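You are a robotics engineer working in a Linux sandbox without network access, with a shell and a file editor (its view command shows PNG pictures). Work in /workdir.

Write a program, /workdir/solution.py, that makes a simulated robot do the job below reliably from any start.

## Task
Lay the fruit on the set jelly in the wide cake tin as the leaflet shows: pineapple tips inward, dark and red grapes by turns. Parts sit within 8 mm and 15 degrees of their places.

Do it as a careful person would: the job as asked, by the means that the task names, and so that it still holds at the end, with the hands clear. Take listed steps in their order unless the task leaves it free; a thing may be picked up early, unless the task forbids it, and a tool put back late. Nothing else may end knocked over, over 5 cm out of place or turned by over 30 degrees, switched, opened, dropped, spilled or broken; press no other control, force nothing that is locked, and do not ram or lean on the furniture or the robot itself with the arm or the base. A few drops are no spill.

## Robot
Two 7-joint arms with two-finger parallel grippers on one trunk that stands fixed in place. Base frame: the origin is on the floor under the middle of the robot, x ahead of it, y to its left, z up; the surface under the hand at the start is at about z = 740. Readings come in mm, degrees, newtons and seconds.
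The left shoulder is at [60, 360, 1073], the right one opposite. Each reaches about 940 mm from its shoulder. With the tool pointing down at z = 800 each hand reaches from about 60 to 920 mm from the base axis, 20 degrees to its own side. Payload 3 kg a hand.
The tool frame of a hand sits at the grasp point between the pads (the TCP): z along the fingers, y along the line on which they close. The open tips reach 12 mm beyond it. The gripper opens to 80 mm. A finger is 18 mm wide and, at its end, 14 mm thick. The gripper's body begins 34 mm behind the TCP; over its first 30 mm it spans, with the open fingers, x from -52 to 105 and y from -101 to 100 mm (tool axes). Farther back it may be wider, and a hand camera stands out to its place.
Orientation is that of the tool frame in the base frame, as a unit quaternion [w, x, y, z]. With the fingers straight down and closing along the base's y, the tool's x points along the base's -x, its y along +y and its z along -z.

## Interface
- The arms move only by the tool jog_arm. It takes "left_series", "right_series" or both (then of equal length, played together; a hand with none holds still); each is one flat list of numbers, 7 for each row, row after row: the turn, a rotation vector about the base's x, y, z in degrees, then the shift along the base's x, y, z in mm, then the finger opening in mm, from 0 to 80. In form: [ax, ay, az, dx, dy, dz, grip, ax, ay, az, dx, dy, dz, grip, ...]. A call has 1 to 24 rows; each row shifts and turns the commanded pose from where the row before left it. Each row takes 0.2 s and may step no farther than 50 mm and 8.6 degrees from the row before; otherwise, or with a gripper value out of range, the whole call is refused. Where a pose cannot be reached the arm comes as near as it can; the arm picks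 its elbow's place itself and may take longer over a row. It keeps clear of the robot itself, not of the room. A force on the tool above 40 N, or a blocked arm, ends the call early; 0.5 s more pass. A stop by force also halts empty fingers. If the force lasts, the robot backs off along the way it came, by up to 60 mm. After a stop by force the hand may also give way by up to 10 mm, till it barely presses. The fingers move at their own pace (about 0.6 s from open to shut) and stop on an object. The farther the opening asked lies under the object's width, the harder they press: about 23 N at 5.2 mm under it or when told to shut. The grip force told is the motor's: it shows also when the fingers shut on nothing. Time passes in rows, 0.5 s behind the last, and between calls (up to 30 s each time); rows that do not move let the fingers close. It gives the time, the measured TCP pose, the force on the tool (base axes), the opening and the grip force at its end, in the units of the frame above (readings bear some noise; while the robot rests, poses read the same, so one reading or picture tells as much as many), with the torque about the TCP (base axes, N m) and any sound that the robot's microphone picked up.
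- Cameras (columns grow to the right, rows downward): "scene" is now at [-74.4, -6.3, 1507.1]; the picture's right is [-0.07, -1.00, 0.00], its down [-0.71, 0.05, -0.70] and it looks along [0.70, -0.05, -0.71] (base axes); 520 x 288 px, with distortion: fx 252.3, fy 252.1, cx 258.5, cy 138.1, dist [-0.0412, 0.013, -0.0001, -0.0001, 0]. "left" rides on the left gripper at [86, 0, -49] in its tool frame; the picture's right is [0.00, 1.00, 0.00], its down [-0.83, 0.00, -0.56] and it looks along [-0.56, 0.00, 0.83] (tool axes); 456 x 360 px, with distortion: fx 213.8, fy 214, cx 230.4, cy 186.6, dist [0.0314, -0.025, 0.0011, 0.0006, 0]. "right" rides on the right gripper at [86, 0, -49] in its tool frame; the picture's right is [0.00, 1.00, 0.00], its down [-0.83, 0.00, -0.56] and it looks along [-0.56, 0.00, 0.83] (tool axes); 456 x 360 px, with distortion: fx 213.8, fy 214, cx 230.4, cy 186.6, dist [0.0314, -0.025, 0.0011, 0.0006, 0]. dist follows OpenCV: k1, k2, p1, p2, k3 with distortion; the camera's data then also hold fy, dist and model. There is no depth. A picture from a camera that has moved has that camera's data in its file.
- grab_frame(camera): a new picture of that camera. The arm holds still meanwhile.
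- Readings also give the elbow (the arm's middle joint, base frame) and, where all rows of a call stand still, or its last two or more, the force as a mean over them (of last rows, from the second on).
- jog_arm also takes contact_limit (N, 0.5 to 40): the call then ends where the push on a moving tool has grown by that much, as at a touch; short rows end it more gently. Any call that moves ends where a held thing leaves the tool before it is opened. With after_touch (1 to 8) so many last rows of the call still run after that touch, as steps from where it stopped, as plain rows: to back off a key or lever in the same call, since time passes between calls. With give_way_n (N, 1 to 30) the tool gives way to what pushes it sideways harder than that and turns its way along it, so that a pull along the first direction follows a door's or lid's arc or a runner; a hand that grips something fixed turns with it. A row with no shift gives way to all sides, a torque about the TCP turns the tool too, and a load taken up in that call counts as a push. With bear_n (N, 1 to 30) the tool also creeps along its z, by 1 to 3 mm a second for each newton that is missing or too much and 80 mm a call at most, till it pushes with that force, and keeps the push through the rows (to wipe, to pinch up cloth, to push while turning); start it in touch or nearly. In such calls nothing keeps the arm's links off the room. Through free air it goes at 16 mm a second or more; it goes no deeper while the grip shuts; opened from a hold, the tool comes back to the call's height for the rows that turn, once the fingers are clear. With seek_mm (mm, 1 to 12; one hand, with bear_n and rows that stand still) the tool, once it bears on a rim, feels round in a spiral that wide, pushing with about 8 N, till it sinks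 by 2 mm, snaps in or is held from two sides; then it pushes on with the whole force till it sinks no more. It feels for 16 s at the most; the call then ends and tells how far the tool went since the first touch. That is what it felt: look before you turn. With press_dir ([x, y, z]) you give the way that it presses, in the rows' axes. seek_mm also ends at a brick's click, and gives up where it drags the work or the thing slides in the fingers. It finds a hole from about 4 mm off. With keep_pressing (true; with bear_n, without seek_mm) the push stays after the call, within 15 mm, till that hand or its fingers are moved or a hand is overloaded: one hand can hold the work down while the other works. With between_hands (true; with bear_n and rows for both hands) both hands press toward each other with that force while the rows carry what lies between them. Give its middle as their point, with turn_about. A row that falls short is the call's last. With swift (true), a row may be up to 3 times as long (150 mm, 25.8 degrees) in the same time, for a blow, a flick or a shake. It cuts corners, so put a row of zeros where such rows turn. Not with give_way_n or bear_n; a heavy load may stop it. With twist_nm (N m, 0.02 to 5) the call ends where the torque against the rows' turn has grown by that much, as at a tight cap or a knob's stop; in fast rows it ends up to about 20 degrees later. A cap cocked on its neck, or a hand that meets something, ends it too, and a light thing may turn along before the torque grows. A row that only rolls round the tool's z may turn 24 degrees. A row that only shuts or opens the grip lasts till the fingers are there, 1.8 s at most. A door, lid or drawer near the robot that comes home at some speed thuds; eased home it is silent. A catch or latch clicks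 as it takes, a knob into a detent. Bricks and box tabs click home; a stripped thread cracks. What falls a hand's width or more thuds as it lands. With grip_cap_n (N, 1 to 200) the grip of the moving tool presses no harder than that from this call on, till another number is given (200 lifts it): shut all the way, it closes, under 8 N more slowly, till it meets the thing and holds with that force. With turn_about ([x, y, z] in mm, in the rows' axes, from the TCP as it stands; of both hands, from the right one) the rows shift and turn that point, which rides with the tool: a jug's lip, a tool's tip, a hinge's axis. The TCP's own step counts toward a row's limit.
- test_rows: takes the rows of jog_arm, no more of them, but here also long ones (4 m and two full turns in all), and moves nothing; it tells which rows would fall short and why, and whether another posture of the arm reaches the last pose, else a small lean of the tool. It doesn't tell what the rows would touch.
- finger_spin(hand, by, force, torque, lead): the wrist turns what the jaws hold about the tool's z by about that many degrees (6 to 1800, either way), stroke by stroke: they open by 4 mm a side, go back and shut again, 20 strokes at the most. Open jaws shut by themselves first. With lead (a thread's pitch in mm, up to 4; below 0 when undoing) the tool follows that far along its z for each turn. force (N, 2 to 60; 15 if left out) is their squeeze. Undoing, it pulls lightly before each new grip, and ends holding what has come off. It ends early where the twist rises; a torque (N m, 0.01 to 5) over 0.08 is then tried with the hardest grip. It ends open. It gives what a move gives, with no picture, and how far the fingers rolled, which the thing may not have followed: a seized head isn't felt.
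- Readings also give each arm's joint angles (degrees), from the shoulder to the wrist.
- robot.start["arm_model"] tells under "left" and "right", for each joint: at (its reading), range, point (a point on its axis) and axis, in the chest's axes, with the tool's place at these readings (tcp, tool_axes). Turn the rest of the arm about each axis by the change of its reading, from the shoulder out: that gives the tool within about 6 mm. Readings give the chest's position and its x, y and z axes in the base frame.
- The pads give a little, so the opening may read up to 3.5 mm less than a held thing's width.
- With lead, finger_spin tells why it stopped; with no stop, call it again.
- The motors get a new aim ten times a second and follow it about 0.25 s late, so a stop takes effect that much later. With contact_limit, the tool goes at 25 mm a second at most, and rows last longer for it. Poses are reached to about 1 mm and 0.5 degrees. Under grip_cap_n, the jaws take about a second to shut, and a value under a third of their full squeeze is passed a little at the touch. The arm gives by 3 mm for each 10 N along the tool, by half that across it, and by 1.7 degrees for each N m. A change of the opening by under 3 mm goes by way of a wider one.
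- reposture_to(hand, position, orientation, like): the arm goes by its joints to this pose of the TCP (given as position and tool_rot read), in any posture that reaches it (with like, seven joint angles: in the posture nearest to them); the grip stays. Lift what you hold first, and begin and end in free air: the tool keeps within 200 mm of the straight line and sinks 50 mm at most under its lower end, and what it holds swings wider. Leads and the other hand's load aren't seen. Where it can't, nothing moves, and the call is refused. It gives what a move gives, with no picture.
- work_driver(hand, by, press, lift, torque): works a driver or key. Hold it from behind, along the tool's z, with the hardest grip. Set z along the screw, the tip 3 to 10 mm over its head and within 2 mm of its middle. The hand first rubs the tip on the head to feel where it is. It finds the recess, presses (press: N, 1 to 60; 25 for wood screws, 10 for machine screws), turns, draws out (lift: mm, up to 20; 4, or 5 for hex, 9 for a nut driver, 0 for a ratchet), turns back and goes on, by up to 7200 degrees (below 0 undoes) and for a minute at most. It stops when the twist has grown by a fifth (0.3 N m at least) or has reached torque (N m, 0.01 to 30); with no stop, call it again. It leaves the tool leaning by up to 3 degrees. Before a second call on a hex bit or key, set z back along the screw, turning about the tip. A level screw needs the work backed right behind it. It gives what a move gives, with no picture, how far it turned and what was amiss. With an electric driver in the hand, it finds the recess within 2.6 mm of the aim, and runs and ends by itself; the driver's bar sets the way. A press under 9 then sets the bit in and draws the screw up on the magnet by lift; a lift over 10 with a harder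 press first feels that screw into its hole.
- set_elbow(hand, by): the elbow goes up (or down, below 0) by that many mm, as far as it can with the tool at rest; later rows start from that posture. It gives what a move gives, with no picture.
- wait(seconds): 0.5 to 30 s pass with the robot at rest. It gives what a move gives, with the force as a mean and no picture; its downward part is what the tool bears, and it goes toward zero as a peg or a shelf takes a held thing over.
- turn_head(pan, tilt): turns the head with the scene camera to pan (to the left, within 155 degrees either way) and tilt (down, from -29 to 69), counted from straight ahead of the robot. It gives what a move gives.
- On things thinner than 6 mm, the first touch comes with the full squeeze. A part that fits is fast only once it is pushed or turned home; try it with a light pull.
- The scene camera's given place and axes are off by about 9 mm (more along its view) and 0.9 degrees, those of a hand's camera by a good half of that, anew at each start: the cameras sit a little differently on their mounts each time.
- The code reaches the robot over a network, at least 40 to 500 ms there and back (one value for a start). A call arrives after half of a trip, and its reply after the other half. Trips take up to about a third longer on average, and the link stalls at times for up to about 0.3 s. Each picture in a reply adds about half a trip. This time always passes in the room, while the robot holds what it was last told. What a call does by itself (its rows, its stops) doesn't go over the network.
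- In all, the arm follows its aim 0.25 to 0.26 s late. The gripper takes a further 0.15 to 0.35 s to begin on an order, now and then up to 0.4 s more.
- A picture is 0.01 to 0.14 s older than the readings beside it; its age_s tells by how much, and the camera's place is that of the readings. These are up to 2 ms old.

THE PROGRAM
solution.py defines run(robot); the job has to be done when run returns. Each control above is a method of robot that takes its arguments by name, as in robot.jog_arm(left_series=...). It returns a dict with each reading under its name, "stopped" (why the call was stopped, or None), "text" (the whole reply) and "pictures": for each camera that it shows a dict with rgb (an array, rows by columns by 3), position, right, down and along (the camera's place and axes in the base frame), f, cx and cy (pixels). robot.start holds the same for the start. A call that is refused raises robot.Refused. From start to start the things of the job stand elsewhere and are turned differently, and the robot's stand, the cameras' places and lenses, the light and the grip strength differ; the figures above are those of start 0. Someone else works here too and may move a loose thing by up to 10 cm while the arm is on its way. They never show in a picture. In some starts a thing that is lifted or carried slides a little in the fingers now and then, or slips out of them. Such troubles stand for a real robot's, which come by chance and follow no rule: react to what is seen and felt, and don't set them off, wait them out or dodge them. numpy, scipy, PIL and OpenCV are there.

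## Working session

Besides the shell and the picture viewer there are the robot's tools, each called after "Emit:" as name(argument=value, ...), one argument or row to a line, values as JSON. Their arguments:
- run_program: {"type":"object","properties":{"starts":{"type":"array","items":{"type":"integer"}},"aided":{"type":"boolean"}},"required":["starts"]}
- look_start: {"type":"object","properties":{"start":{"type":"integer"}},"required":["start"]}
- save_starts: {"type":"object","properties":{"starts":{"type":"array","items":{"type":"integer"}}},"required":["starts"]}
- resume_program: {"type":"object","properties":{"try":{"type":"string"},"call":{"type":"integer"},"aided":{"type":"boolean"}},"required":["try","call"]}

Start 0 reads:
time: 0.0
left_position: [535.0, 177.0, 1054.6]
left_tool_rot: [0.0, 0.0, 1.0, 0.0]
left_force: [-0.2, 0.5, -0.3]
left_wrist_torque: [0.02, 0.0, -0.01]
left_gripper_width: 79.9
left_grasp_force: 0.1
left_joint angles: [15.1, -5.5, 5.8, 127.5, 0.7, 58.0, 20.6]
left_elbow: [107.5, 337.7, 1393.9]
right_position: [468.9, -239.3, 1036.1]
right_tool_rot: [0.0, -0.001, 1.0, 0.0]
right_force: [0.3, -1.1, -0.4]
right_wrist_torque: [-0.01, -0.04, -0.01]
right_gripper_width: 80.0
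right_grasp_force: 0.1
right_joint angles: [8.0, -18.7, 8.1, 144.0, 3.2, 54.6, 13.9]
right_elbow: [36.5, -353.9, 1398.5]
chest position: [0.1, 0.0, 1073.1]
chest axes: [[1.0, 0.0004, 0.0], [-0.0004, 1.0, 0.0], [0.0, 0.0, 1.0]]
head pan, tilt: [-4.0, 45.6]
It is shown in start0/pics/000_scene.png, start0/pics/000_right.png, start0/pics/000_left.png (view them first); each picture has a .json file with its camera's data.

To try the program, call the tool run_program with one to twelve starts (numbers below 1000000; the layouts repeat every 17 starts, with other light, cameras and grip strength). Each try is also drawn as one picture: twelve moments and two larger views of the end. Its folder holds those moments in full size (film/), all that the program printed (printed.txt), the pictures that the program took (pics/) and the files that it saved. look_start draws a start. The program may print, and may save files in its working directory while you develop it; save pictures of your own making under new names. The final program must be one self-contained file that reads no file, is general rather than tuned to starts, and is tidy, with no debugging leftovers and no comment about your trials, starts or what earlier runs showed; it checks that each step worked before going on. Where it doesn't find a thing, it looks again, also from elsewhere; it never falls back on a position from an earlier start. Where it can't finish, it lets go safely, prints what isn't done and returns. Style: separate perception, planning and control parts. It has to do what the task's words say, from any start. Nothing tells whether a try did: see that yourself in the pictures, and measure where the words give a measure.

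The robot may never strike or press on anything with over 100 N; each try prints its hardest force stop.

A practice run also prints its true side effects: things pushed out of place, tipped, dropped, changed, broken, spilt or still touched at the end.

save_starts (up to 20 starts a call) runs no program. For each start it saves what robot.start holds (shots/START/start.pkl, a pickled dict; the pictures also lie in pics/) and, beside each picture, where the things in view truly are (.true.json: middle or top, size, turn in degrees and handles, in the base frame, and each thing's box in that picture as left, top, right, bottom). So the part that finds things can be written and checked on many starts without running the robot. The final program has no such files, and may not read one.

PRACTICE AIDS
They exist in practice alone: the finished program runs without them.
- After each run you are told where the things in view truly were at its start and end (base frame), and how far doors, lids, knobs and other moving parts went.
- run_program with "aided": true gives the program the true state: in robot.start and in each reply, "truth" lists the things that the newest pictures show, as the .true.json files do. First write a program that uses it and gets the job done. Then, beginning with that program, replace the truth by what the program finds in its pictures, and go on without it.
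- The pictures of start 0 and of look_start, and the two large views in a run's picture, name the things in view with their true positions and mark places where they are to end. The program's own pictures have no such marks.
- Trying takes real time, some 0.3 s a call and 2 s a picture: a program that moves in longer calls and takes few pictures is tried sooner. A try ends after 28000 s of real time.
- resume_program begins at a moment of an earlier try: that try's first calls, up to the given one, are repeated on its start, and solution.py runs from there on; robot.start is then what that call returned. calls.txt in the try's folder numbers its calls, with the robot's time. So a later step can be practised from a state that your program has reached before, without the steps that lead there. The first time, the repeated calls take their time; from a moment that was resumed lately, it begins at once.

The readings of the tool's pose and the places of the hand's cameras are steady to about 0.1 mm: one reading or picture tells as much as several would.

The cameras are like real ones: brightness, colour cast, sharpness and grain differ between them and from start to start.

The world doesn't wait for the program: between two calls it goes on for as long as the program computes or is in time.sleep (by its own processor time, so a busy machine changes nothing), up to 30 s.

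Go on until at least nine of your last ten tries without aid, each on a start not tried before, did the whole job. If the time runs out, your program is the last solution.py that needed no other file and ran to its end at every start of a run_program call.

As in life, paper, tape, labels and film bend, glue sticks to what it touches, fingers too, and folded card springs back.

```bash
cd /workdir; ls -laR . | head -50; cat start0/pics/*.json; nproc; free -g; python3 -c "import cv2, scipy, numpy; print(cv2.__version__, scipy.__version__, numpy.__version__)"
```

```text
.:
total 16
drwxr-xr-x  4 agent agent 4096 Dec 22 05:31 .
drwxr-xr-x 22 root  root  4096 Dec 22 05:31 ..
drwxr-xr-x  2 agent agent 4096 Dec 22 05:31 pics
drwxr-xr-x  3 agent agent 4096 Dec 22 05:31 start0

./pics:
total 8
drwxr-xr-x 2 agent agent 4096 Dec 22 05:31 .
drwxr-xr-x 4 agent agent 4096 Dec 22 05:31 ..

./start0:
total 12
drwxr-xr-x 3 agent agent 4096 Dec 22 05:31 .
drwxr-xr-x 4 agent agent 4096 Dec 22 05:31 ..
drwxr-xr-x 2 agent agent 4096 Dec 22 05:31 pics

./start0/pics:
total 628
drwxr-xr-x 2 agent agent   4096 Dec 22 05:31 .
drwxr-xr-x 3 agent agent   4096 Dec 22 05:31 ..
-rw-r--r-- 1 agent agent    268 Jan  1  1970 000_left.json
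-rw-r--r-- 1 agent agent 213378 Jan  1  1970 000_left.png
-rw-r--r-- 1 agent agent    266 Jan  1  1970 000_right.json
-rw-r--r-- 1 agent agent 192052 Jan  1  1970 000_right.png
-rw-r--r-- 1 agent agent    274 Jan  1  1970 000_scene.json
-rw-r--r-- 1 agent agent 210269 Jan  1  1970 000_scene.png
{"position": [448.6, 177.1, 1103.1], "right": [0.0001, 1.0, -0.0001], "down": [0.8272, 0.0, 0.5619], "along": [0.5619, -0.0001, -0.8272], "f": 213.8, "cx": 230.4, "cy": 186.6, "fy": 214.0, "dist": [0.0314, -0.025, 0.0011, 0.0006, 0], "model": "radial", "age_s": 0.088}{"position": [382.5, -239.3, 1084.9], "right": [0.0001, 1.0, 0.0], "down": [0.8269, -0.0001, 0.5622], "along": [0.5622, -0.0, -0.8269], "f": 213.8, "cx": 230.4, "cy": 186.6, "fy": 214.0, "dist": [0.0314, -0.025, 0.0011, 0.0006, 0], "model": "radial", "age_s": 0.081}{"position": [-74.4, -6.3, 1507.1], "right": [-0.0693, -0.9976, 0.0], "down": [-0.713, 0.0495, -0.6994], "along": [0.6977, -0.0485, -0.7148], "f": 252.3, "cx": 258.5, "cy": 138.1, "fy": 252.1, "dist": [-0.0412, 0.013, -0.0001, -0.0001, 0], "model": "radial", "age_s": 0.071}2
               total        used        free      shared  buff/cache   available
Mem:               3           0           3           0           0           3
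Swap:              0           0           0
4.12.0 1.16.1 2.3.5
```

View /workdir/start0/pics/000_scene.png

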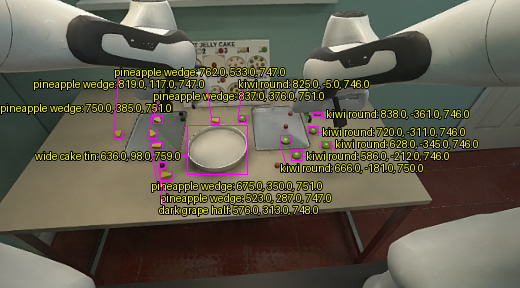

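View /workdir/start0/pics/000_right.png

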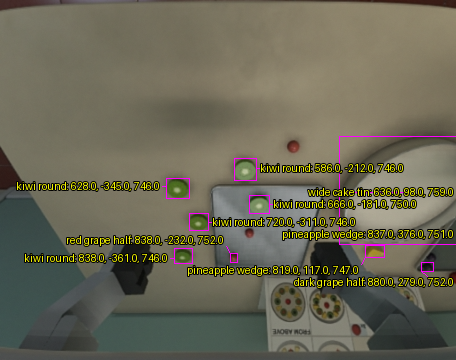

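View /workdir/start0/pics/000_left.png

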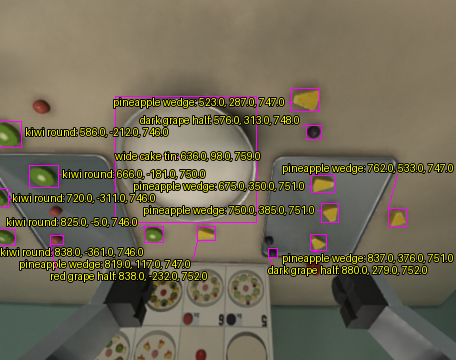

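Emit:
save_starts(
  starts=[0,1,2,3,4,5,6,7,8,9,10,11,12,13,14,15,16],
)

```text
shots/0: start.pkl, pics/000_scene.true.json, pics/000_right.true.json, pics/000_left.true.json
shots/1: start.pkl, pics/000_scene.true.json, pics/000_right.true.json, pics/000_left.true.json
shots/2: start.pkl, pics/000_scene.true.json, pics/000_right.true.json, pics/000_left.true.json
shots/3: start.pkl, pics/000_scene.true.json, pics/000_right.true.json, pics/000_left.true.json
shots/4: start.pkl, pics/000_scene.true.json, pics/000_right.true.json, pics/000_left.true.json
shots/5: start.pkl, pics/000_scene.true.json, pics/000_right.true.json, pics/000_left.true.json
shots/6: start.pkl, pics/000_scene.true.json, pics/000_right.true.json, pics/000_left.true.json
shots/7: start.pkl, pics/000_scene.true.json, pics/000_right.true.json, pics/000_left.true.json
shots/8: start.pkl, pics/000_scene.true.json, pics/000_right.true.json, pics/000_left.true.json
shots/9: start.pkl, pics/000_scene.true.json, pics/000_right.true.json, pics/000_left.true.json
shots/10: start.pkl, pics/000_scene.true.json, pics/000_right.true.json, pics/000_left.true.json
shots/11: start.pkl, pics/000_scene.true.json, pics/000_right.true.json, pics/000_left.true.json
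shots/12: start.pkl, pics/000_scene.true.json, pics/000_right.true.json, pics/000_left.true.json
shots/13: start.pkl, pics/000_scene.true.json, pics/000_right.true.json, pics/000_left.true.json
shots/14: start.pkl, pics/000_scene.true.json, pics/000_right.true.json, pics/000_left.true.json
shots/15: start.pkl, pics/000_scene.true.json, pics/000_right.true.json, pics/000_left.true.json
shots/16: start.pkl, pics/000_scene.true.json, pics/000_right.true.json, pics/000_left.true.json
```

```bash
cd /workdir; ls -R shots/0; for c in scene left right; do echo $c; cat shots/0/pics/000_$c.true.json; echo; done; python3 -c "
import pickle
s=pickle.load(open('shots/0/start.pkl','rb'))
for k,v in s.items():
    if k=='pictures':
        for c,p in v.items(): print(c,{a:(b if a!='rgb' else b.shape) for a,b in p.items()})
    else: print(k,repr(v))
"
```

```text
shots/0:
pics
start.pkl

shots/0/pics:
000_left.json
000_left.png
000_left.true.json
000_right.json
000_right.png
000_right.true.json
000_scene.json
000_scene.png
000_scene.true.json
scene
{"time_s": 0.0, "things": [{"name": "wide cake tin", "centre": [636.0, 98.0, 759.0], "size": [236.0, 236.0, 38.0], "yaw": -6.0, "tilt": 0, "foot_top_z": [740.0, 778.0], "box": [187, 125, 247, 174]}, {"name": "pineapple wedge", "centre": [750.0, 385.0, 751.0], "size": [38.0, 29.0, 15.0], "yaw": -155.0, "tilt": 0, "foot_top_z": [744.0, 759.0], "box": [149, 129, 156, 138]}, {"name": "kiwi round", "centre": [720.0, -311.0, 746.0], "size": [42.0, 42.0, 12.0], "yaw": -96.0, "tilt": 0, "foot_top_z": [740.0, 752.0], "box": [308, 126, 318, 135]}, {"name": "pineapple wedge", "centre": [675.0, 350.0, 751.0], "size": [38.0, 29.0, 15.0], "yaw": -84.0, "tilt": 0, "foot_top_z": [744.0, 759.0], "box": [151, 142, 162, 149]}, {"name": "kiwi round", "centre":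 [838.0, -361.0, 746.0], "size": [42.0, 42.0, 12.0], "yaw": 66.0, "tilt": 0, "foot_top_z": [740.0, 752.0], "box": [313, 112, 322, 116]}, {"name": "pineapple wedge", "centre": [837.0, 376.0, 751.0], "size": [38.0, 29.0, 15.0], "yaw": 42.0, "tilt": 0, "foot_top_z": [744.0, 759.0], "box": [153, 116, 162, 123]}, {"name": "kiwi round", "centre": [628.0, -345.0, 746.0], "size": [42.0, 42.0, 12.0], "yaw": -127.0, "tilt": 0, "foot_top_z": [740.0, 752.0], "box": [321, 141, 331, 149]}, {"name": "pineapple wedge", "centre": [523.0, 287.0, 747.0], "size": [38.0, 29.0, 15.0], "yaw": 87.0, "tilt": 0, "foot_top_z": [740.0, 755.0], "box": [160, 171, 172, 180]}, {"name": "kiwi round", "centre": [825.0, -5.0, 746.0], "size": [42.0, 42.0, 12.0], "yaw": 113.0, "tilt": 0, "foot_top_z": [740.0, 752.0], "box": [238, 115, 246, 122]}, {"name": "pineapple wedge", "centre": [819.0, 117.0, 747.0], "size": [38.0, 29.0, 15.0], "yaw": -96.0, "tilt": 0, "foot_top_z": [740.0, 755.0], "box": [211, 117, 219, 124]}, {"name": "kiwi round", "centre": [666.0, -181.0, 750.0], "size": [42.0, 42.0, 12.0], "yaw": -72.0, "tilt": 0, "foot_top_z": [744.0, 756.0], "box": [280, 135, 291, 145]}, {"name": "pineapple wedge", "centre": [762.0, 533.0, 747.0], "size": [38.0, 29.0, 15.0], "yaw": 23.0, "tilt": 0, "foot_top_z": [740.0, 755.0], "box": [114, 129, 122, 138]}, {"name": "kiwi round", "centre": [586.0, -212.0, 746.0], "size": [42.0, 42.0, 12.0], "yaw": -131.0, "tilt": 0, "foot_top_z": [740.0, 752.0], "box": [291, 150, 302, 160]}, {"name": "dark grape half", "centre": [576.0, 313.0, 748.0], "size": [21.0, 21.0, 16.0], "yaw": 6.0, "tilt": 0, "foot_top_z": [740.0, 756.0], "box": [159, 162, 165, 168]}, {"name": "red grape half", "centre": [838.0, -232.0, 752.0], "size": [21.0, 21.0, 16.0], "yaw": -1.0, "tilt": 0, "foot_top_z":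 [744.0, 760.0]}, {"name": "dark grape half", "centre": [880.0, 279.0, 752.0], "size": [21.0, 21.0, 16.0], "yaw": 65.0, "tilt": 0, "foot_top_z": [744.0, 760.0]}]}
left
{"time_s": 0.0, "things": [{"name": "wide cake tin", "centre": [636.0, 98.0, 759.0], "size": [236.0, 236.0, 38.0], "yaw": -6.0, "tilt": 0, "foot_top_z": [740.0, 778.0], "box": [115, 96, 256, 222]}, {"name": "pineapple wedge", "centre": [750.0, 385.0, 751.0], "size": [38.0, 29.0, 15.0], "yaw": -155.0, "tilt": 0, "foot_top_z": [744.0, 759.0], "box": [321, 203, 338, 222]}, {"name": "kiwi round", "centre": [720.0, -311.0, 746.0], "size": [42.0, 42.0, 12.0], "yaw": -96.0, "tilt": 0, "foot_top_z": [740.0, 752.0], "box": [-18, 188, 8, 207]}, {"name": "pineapple wedge", "centre": [675.0, 350.0, 751.0], "size": [38.0, 29.0, 15.0], "yaw": -84.0, "tilt": 0, "foot_top_z": [744.0, 759.0], "box": [311, 175, 334, 192]}, {"name": "kiwi round", "centre": [838.0, -361.0, 746.0], "size": [42.0, 42.0, 12.0], "yaw": 66.0, "tilt": 0, "foot_top_z": [740.0, 752.0], "box": [-7, 229, 15, 245]}, {"name": "pineapple wedge", "centre": [837.0, 376.0, 751.0], "size": [38.0, 29.0, 15.0], "yaw": 42.0, "tilt": 0, "foot_top_z": [744.0, 759.0], "box": [310, 234, 326, 250]}, {"name": "kiwi round", "centre": [628.0, -345.0, 746.0], "size": [42.0, 42.0, 12.0], "yaw": -127.0, "tilt": 0, "foot_top_z": [740.0, 752.0]}, {"name": "pineapple wedge", "centre": [523.0, 287.0, 747.0], "size": [38.0, 29.0, 15.0], "yaw": 87.0, "tilt": 0, "foot_top_z": [740.0, 755.0], "box": [291, 88, 319, 111]}, {"name": "kiwi round", "centre": [825.0, -5.0, 746.0], "size": [42.0, 42.0, 12.0], "yaw": 113.0, "tilt": 0, "foot_top_z": [740.0, 752.0], "box": [144, 226, 163, 242]}, {"name": "pineapple wedge", "centre": [819.0, 117.0, 747.0], "size": [38.0, 29.0, 15.0], "yaw":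 -96.0, "tilt": 0, "foot_top_z": [740.0, 755.0], "box": [197, 226, 215, 240]}, {"name": "kiwi round", "centre": [666.0, -181.0, 750.0], "size": [42.0, 42.0, 12.0], "yaw": -72.0, "tilt": 0, "foot_top_z": [744.0, 756.0], "box": [29, 165, 58, 187]}, {"name": "pineapple wedge", "centre": [762.0, 533.0, 747.0], "size": [38.0, 29.0, 15.0], "yaw": 23.0, "tilt": 0, "foot_top_z": [740.0, 755.0], "box": [388, 208, 406, 226]}, {"name": "kiwi round", "centre": [586.0, -212.0, 746.0], "size": [42.0, 42.0, 12.0], "yaw": -131.0, "tilt": 0, "foot_top_z": [740.0, 752.0], "box": [-10, 121, 21, 147]}, {"name": "dark grape half", "centre": [576.0, 313.0, 748.0], "size": [21.0, 21.0, 16.0], "yaw": 6.0, "tilt": 0, "foot_top_z": [740.0, 756.0], "box": [306, 125, 321, 139]}, {"name": "red grape half", "centre": [838.0, -232.0, 752.0], "size": [21.0, 21.0, 16.0], "yaw": -1.0, "tilt": 0, "foot_top_z": [744.0, 760.0], "box": [50, 235, 63, 244]}, {"name": "dark grape half", "centre": [880.0, 279.0, 752.0], "size": [21.0, 21.0, 16.0], "yaw": 65.0, "tilt": 0, "foot_top_z": [744.0, 760.0], "box": [268, 248, 277, 257]}]}
right
{"time_s": 0.0, "things": [{"name": "wide cake tin", "centre": [636.0, 98.0, 759.0], "size": [236.0, 236.0, 38.0], "yaw": -6.0, "tilt": 0, "foot_top_z": [740.0, 778.0], "box": [339, 136, 479, 244]}, {"name": "pineapple wedge", "centre": [750.0, 385.0, 751.0], "size": [38.0, 29.0, 15.0], "yaw": -155.0, "tilt": 0, "foot_top_z": [744.0, 759.0]}, {"name": "kiwi round", "centre": [720.0, -311.0, 746.0], "size": [42.0, 42.0, 12.0], "yaw": -96.0, "tilt": 0, "foot_top_z": [740.0, 752.0], "box": [189, 213, 208, 230]}, {"name": "pineapple wedge", "centre": [675.0, 350.0, 751.0], "size": [38.0, 29.0, 15.0], "yaw": -84.0, "tilt": 0, "foot_top_z": [744.0, 759.0]}, {"name": "kiwi round", "centre":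 [838.0, -361.0, 746.0], "size": [42.0, 42.0, 12.0], "yaw": 66.0, "tilt": 0, "foot_top_z": [740.0, 752.0], "box": [174, 248, 192, 263]}, {"name": "pineapple wedge", "centre": [837.0, 376.0, 751.0], "size": [38.0, 29.0, 15.0], "yaw": 42.0, "tilt": 0, "foot_top_z": [744.0, 759.0], "box": [465, 250, 479, 263]}, {"name": "kiwi round", "centre": [628.0, -345.0, 746.0], "size": [42.0, 42.0, 12.0], "yaw": -127.0, "tilt": 0, "foot_top_z": [740.0, 752.0], "box": [166, 178, 189, 198]}, {"name": "pineapple wedge", "centre": [523.0, 287.0, 747.0], "size": [38.0, 29.0, 15.0], "yaw": 87.0, "tilt": 0, "foot_top_z": [740.0, 755.0]}, {"name": "kiwi round", "centre": [825.0, -5.0, 746.0], "size": [42.0, 42.0, 12.0], "yaw": 113.0, "tilt": 0, "foot_top_z": [740.0, 752.0]}, {"name": "pineapple wedge", "centre": [819.0, 117.0, 747.0], "size": [38.0, 29.0, 15.0], "yaw": -96.0, "tilt": 0, "foot_top_z": [740.0, 755.0], "box": [365, 245, 384, 257]}, {"name": "kiwi round", "centre": [666.0, -181.0, 750.0], "size": [42.0, 42.0, 12.0], "yaw": -72.0, "tilt": 0, "foot_top_z": [744.0, 756.0], "box": [249, 195, 269, 213]}, {"name": "pineapple wedge", "centre": [762.0, 533.0, 747.0], "size": [38.0, 29.0, 15.0], "yaw": 23.0, "tilt": 0, "foot_top_z": [740.0, 755.0]}, {"name": "kiwi round", "centre": [586.0, -212.0, 746.0], "size": [42.0, 42.0, 12.0], "yaw": -131.0, "tilt": 0, "foot_top_z": [740.0, 752.0], "box": [234, 158, 256, 180]}, {"name": "dark grape half", "centre": [576.0, 313.0, 748.0], "size": [21.0, 21.0, 16.0], "yaw": 6.0, "tilt": 0, "foot_top_z": [740.0, 756.0]}, {"name": "red grape half", "centre": [838.0, -232.0, 752.0], "size": [21.0, 21.0, 16.0], "yaw": -1.0, "tilt": 0, "foot_top_z": [744.0, 760.0], "box": [230, 253, 237, 262]}, {"name": "dark grape half", "centre": [880.0, 279.0, 752.0], "size":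 [21.0, 21.0, 16.0], "yaw": 65.0, "tilt": 0, "foot_top_z": [744.0, 760.0], "box": [421, 262, 433, 271]}]}
stopped None
text 'time: 0.0\nleft_position: [535.0, 177.0, 1054.6]\nleft_tool_rot: [0.0, 0.0, 1.0, 0.0]\nleft_force: [-0.2, 0.5, -0.3]\nleft_wrist_torque: [0.02, 0.0, -0.01]\nleft_gripper_width: 79.9\nleft_grasp_force: 0.1\nleft_joint angles: [15.1, -5.5, 5.8, 127.5, 0.7, 58.0, 20.6]\nleft_elbow: [107.5, 337.7, 1393.9]\nright_position: [468.9, -239.3, 1036.1]\nright_tool_rot: [0.0, -0.001, 1.0, 0.0]\nright_force: [0.3, -1.1, -0.4]\nright_wrist_torque: [-0.01, -0.04, -0.01]\nright_gripper_width: 80.0\nright_grasp_force: 0.1\nright_joint angles: [8.0, -18.7, 8.1, 144.0, 3.2, 54.6, 13.9]\nright_elbow: [36.5, -353.9, 1398.5]\nchest position: [0.1, 0.0, 1073.1]\nchest axes: [[1.0, 0.0004, 0.0], [-0.0004, 1.0, 0.0], [0.0, 0.0, 1.0]]\nhead pan, tilt: [-4.0, 45.6]'
time 0.0
left_position [535.0, 177.0, 1054.6]
left_tool_rot [0.0, 0.0, 1.0, 0.0]
left_force [-0.2, 0.5, -0.3]
left_wrist_torque [0.02, 0.0, -0.01]
left_gripper_width 79.9
left_grasp_force 0.1
left_joint angles [15.1, -5.5, 5.8, 127.5, 0.7, 58.0, 20.6]
left_elbow [107.5, 337.7, 1393.9]
right_position [468.9, -239.3, 1036.1]
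right_tool_rot [0.0, -0.001, 1.0, 0.0]
right_force [0.3, -1.1, -0.4]
right_wrist_torque [-0.01, -0.04, -0.01]
right_gripper_width 80.0
right_grasp_force 0.1
right_joint angles [8.0, -18.7, 8.1, 144.0, 3.2, 54.6, 13.9]
right_elbow [36.5, -353.9, 1398.5]
chest position [0.1, 0.0, 1073.1]
chest axes [[1.0, 0.0004, 0.0], [-0.0004, 1.0, 0.0], [0.0, 0.0, 1.0]]
head pan, tilt [-4.0, 45.6]
scene {'position': array([ -74.4,   -6.3, 1507.1]), 'right': array([-0.0693, -0.9976,  0.    ]), 'down': array([-0.713 ,  0.0495, -0.6994]), 'along': array([ 0.6977, -0.0485, -0.7148]), 'f': 252.3, 'cx': 258.5, 'cy': 138.1, 'fy': 252.1, 'dist': array([-0.0412,  0.013 , -0.0001, -0.0001,  0.    ]), 'model': 'radial', 'age_s': 0.071, 'rgb': (288, 520, 3)}
right {'position': array([ 382.5, -239.3, 1084.9]), 'right': array([1.e-04, 1.e+00, 0.e+00]), 'down': array([ 8.269e-01, -1.000e-04,  5.622e-01]), 'along': array([ 0.5622, -0.    , -0.8269]), 'f': 213.8, 'cx': 230.4, 'cy': 186.6, 'fy': 214.0, 'dist': array([ 0.0314, -0.025 ,  0.0011,  0.0006,  0.    ]), 'model': 'radial', 'age_s': 0.081, 'rgb': (360, 456, 3)}
left {'position': array([ 448.6,  177.1, 1103.1]), 'right': array([ 1.e-04,  1.e+00, -1.e-04]), 'down': array([0.8272, 0.    , 0.5619]), 'along': array([ 5.619e-01, -1.000e-04, -8.272e-01]), 'f': 213.8, 'cx': 230.4, 'cy': 186.6, 'fy': 214.0, 'dist': array([ 0.0314, -0.025 ,  0.0011,  0.0006,  0.    ]), 'model': 'radial', 'age_s': 0.088, 'rgb': (360, 456, 3)}
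arm_model {'left': {'at': [15.15, -5.49, 5.81, 127.51, 0.65, 57.97, 20.61], 'range': [[-164.0, 164.0], [-99.0, 99.0], [-164.0, 164.0], [6.0, 174.0], [-164.0, 164.0], [-33.0, 179.0], [-209.0, 119.0]], 'point': [[60.0, 360.0, 0.0], [60.0, 360.0, 0.0], [30.8, 367.9, 314.5], [107.5, 338.5, 322.4], [452.9, 207.8, 188.6], [452.9, 207.8, 188.6], [535.2, 176.9, 81.6]], 'axis': [[0.0, 0.0, -1.0], [0.2613, 0.9653, 0.0], [0.0924, -0.025, -0.9954], [0.3572, 0.934, 0.0097], [-0.7936, 0.298, 0.5305], [0.3516, 0.9362, 0.0], [0.0001, 0.0, 1.0]], 'slides': [False, False, False, False, False, False, False], 'tcp': [535.2, 176.9, -18.4], 'tool_axes': [[-1.0, -0.0004, 0.0001], [-0.0004, 1.0, 0.0001], [-0.0001, 0.0, -1.0]]}, 'right': {'at': [8.02, -18.74, 8.15, 144.0, 3.2, 54.6, 13.86], 'range': [[-164.0, 164.0], [-99.0, 99.0], [-164.0, 164.0], [6.0, 174.0], [-164.0, 164.0], [-33.0, 179.0], [-209.0, 119.0]], 'point': [[60.0, -360.0, 0.0], [60.0, -360.0, 0.0], [-40.5, -374.2, 299.2], [34.4, -351.8, 325.5], [383.5, -260.7, 170.2], [383.5, -260.7, 170.2], [468.9, -239.6, 63.2]], 'axis': [[0.0, 0.0, 1.0], [-0.1396, 0.9902, 0.0], [-0.3181, -0.0448, 0.947], [-0.271, 0.9615, -0.0455], [0.7914, 0.1956, -0.5792], [-0.24, 0.9708, 0.0], [0.0, 0.0, -1.0]], 'slides': [False, False, False, False, False, False, False], 'tcp': [468.9, -239.6, -36.8], 'tool_axes': [[-1.0, -0.0005, 0.0], [-0.0005, 1.0, 0.0], [0.0, 0.0, -1.0]]}}
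```

```bash
cd /workdir; mkdir -p tmp; cat > mont.py <<'E'
import pickle,cv2,numpy as np,sys
def load(s): return pickle.load(open(f'/workdir/shots/{s}/start.pkl','rb'))
if __name__=='__main__':
    for grp in range(0,17,3):
        rows=[]
        for s in range(grp,min(17,grp+3)):
            st=load(s)
            ims=[st['pictures'][c]['rgb'] for c in ('scene','left','right')]
            ims=[cv2.copyMakeBorder(i,0,400-i.shape[0],0,max(0,540-i.shape[1]),cv2.BORDER_CONSTANT) if i.shape[0]<=400 else i for i in ims]
            rows.append(np.hstack(ims))
            print(s,[st['pictures'][c]['rgb'].shape for c in ('scene','left','right')],[st['pictures'][c]['f'] for c in ('scene','left','right')], st['left_position'],st['right_position'],st['chest position'],st['head pan, tilt'])
        cv2.imwrite(f'tmp/m{grp}.png',np.vstack(rows)[:,:,::-1])
E
python3 mont.py
```

```text
0 [(288, 520, 3), (360, 456, 3), (360, 456, 3)] [252.3, 213.8, 213.8] [535.0, 177.0, 1054.6] [468.9, -239.3, 1036.1] [0.1, 0.0, 1073.1] [-4.0, 45.6]
1 [(288, 520, 3), (360, 456, 3), (360, 456, 3)] [205.7, 213.8, 213.8] [541.8, 236.7, 1082.7] [580.5, -364.1, 1016.3] [-0.0, 0.0, 1072.9] [4.9, 47.9]
2 [(288, 520, 3), (360, 456, 3), (360, 456, 3)] [213.1, 213.8, 213.8] [588.0, 197.8, 1039.2] [589.9, -316.1, 1011.0] [-0.0, -0.1, 1073.2] [1.8, 47.5]
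3 [(288, 520, 3), (360, 456, 3), (360, 456, 3)] [217.2, 213.8, 213.8] [554.8, 308.4, 1062.1] [661.8, -162.5, 1049.0] [0.1, -0.1, 1073.0] [33.8, 54.5]
4 [(288, 520, 3), (360, 456, 3), (360, 456, 3)] [213.9, 213.8, 213.8] [561.4, 180.2, 1041.4] [535.9, -355.6, 1024.1] [-0.2, -0.1, 1073.0] [6.2, 48.7]
5 [(288, 520, 3), (360, 456, 3), (360, 456, 3)] [205.7, 213.8, 213.8] [531.6, 221.9, 1031.5] [594.2, -275.0, 1046.4] [-0.1, -0.2, 1072.8] [11.8, 48.8]
6 [(288, 520, 3), (360, 456, 3), (360, 456, 3)] [188.9, 213.8, 213.8] [480.2, 69.7, 1034.3] [447.8, -352.8, 1085.7] [-0.1, 0.2, 1073.1] [6.9, 48.7]
7 [(288, 520, 3), (360, 456, 3), (360, 456, 3)] [206.3, 213.8, 213.8] [639.8, 121.3, 1022.5] [484.2, -364.2, 996.4] [0.3, 0.1, 1073.0] [5.4, 50.8]
8 [(288, 520, 3), (360, 456, 3), (360, 456, 3)] [219.1, 213.8, 213.8] [669.7, 181.7, 998.0] [580.6, -379.4, 1066.3] [0.1, 0.1, 1073.0] [5.8, 47.1]
9 [(288, 520, 3), (360, 456, 3), (360, 456, 3)] [189.8, 213.8, 213.8] [555.5, 143.8, 1022.0] [550.4, -236.8, 1078.9] [-0.0, -0.1, 1073.1] [1.3, 47.8]
10 [(288, 520, 3), (360, 456, 3), (360, 456, 3)] [197.8, 213.8, 213.8] [580.6, 271.5, 1032.9] [587.8, -249.6, 1043.3] [-0.0, -0.0, 1072.8] [11.5, 50.0]
11 [(288, 520, 3), (360, 456, 3), (360, 456, 3)] [213.0, 213.8, 213.8] [543.9, 112.8, 996.1] [492.0, -353.0, 1070.7] [0.0, 0.0, 1073.1] [10.2, 50.1]
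12 [(288, 520, 3), (360, 456, 3), (360, 456, 3)] [200.2, 213.8, 213.8] [548.7, 277.0, 1070.7] [545.7, -272.7, 1087.4] [-0.2, -0.1, 1072.9] [8.7, 47.5]
13 [(288, 520, 3), (360, 456, 3), (360, 456, 3)] [234.8, 213.8, 213.8] [587.0, 213.5, 1078.3] [529.0, -191.0, 1048.6] [-0.1, -0.1, 1073.0] [12.7, 48.8]
14 [(288, 520, 3), (360, 456, 3), (360, 456, 3)] [194.2, 213.8, 213.8] [497.7, 247.8, 1070.4] [565.6, -283.7, 1028.9] [-0.1, -0.0, 1073.0] [11.8, 48.7]
15 [(288, 520, 3), (360, 456, 3), (360, 456, 3)] [260.5, 213.8, 213.8] [510.3, 159.0, 1030.3] [482.8, -184.4, 1013.8] [-0.1, -0.0, 1073.0] [15.5, 50.1]
16 [(288, 520, 3), (360, 456, 3), (360, 456, 3)] [240.7, 213.8, 213.8] [546.4, 167.3, 1056.7] [549.5, -268.9, 1003.6] [-0.2, 0.2, 1073.0] [12.0, 51.4]
```

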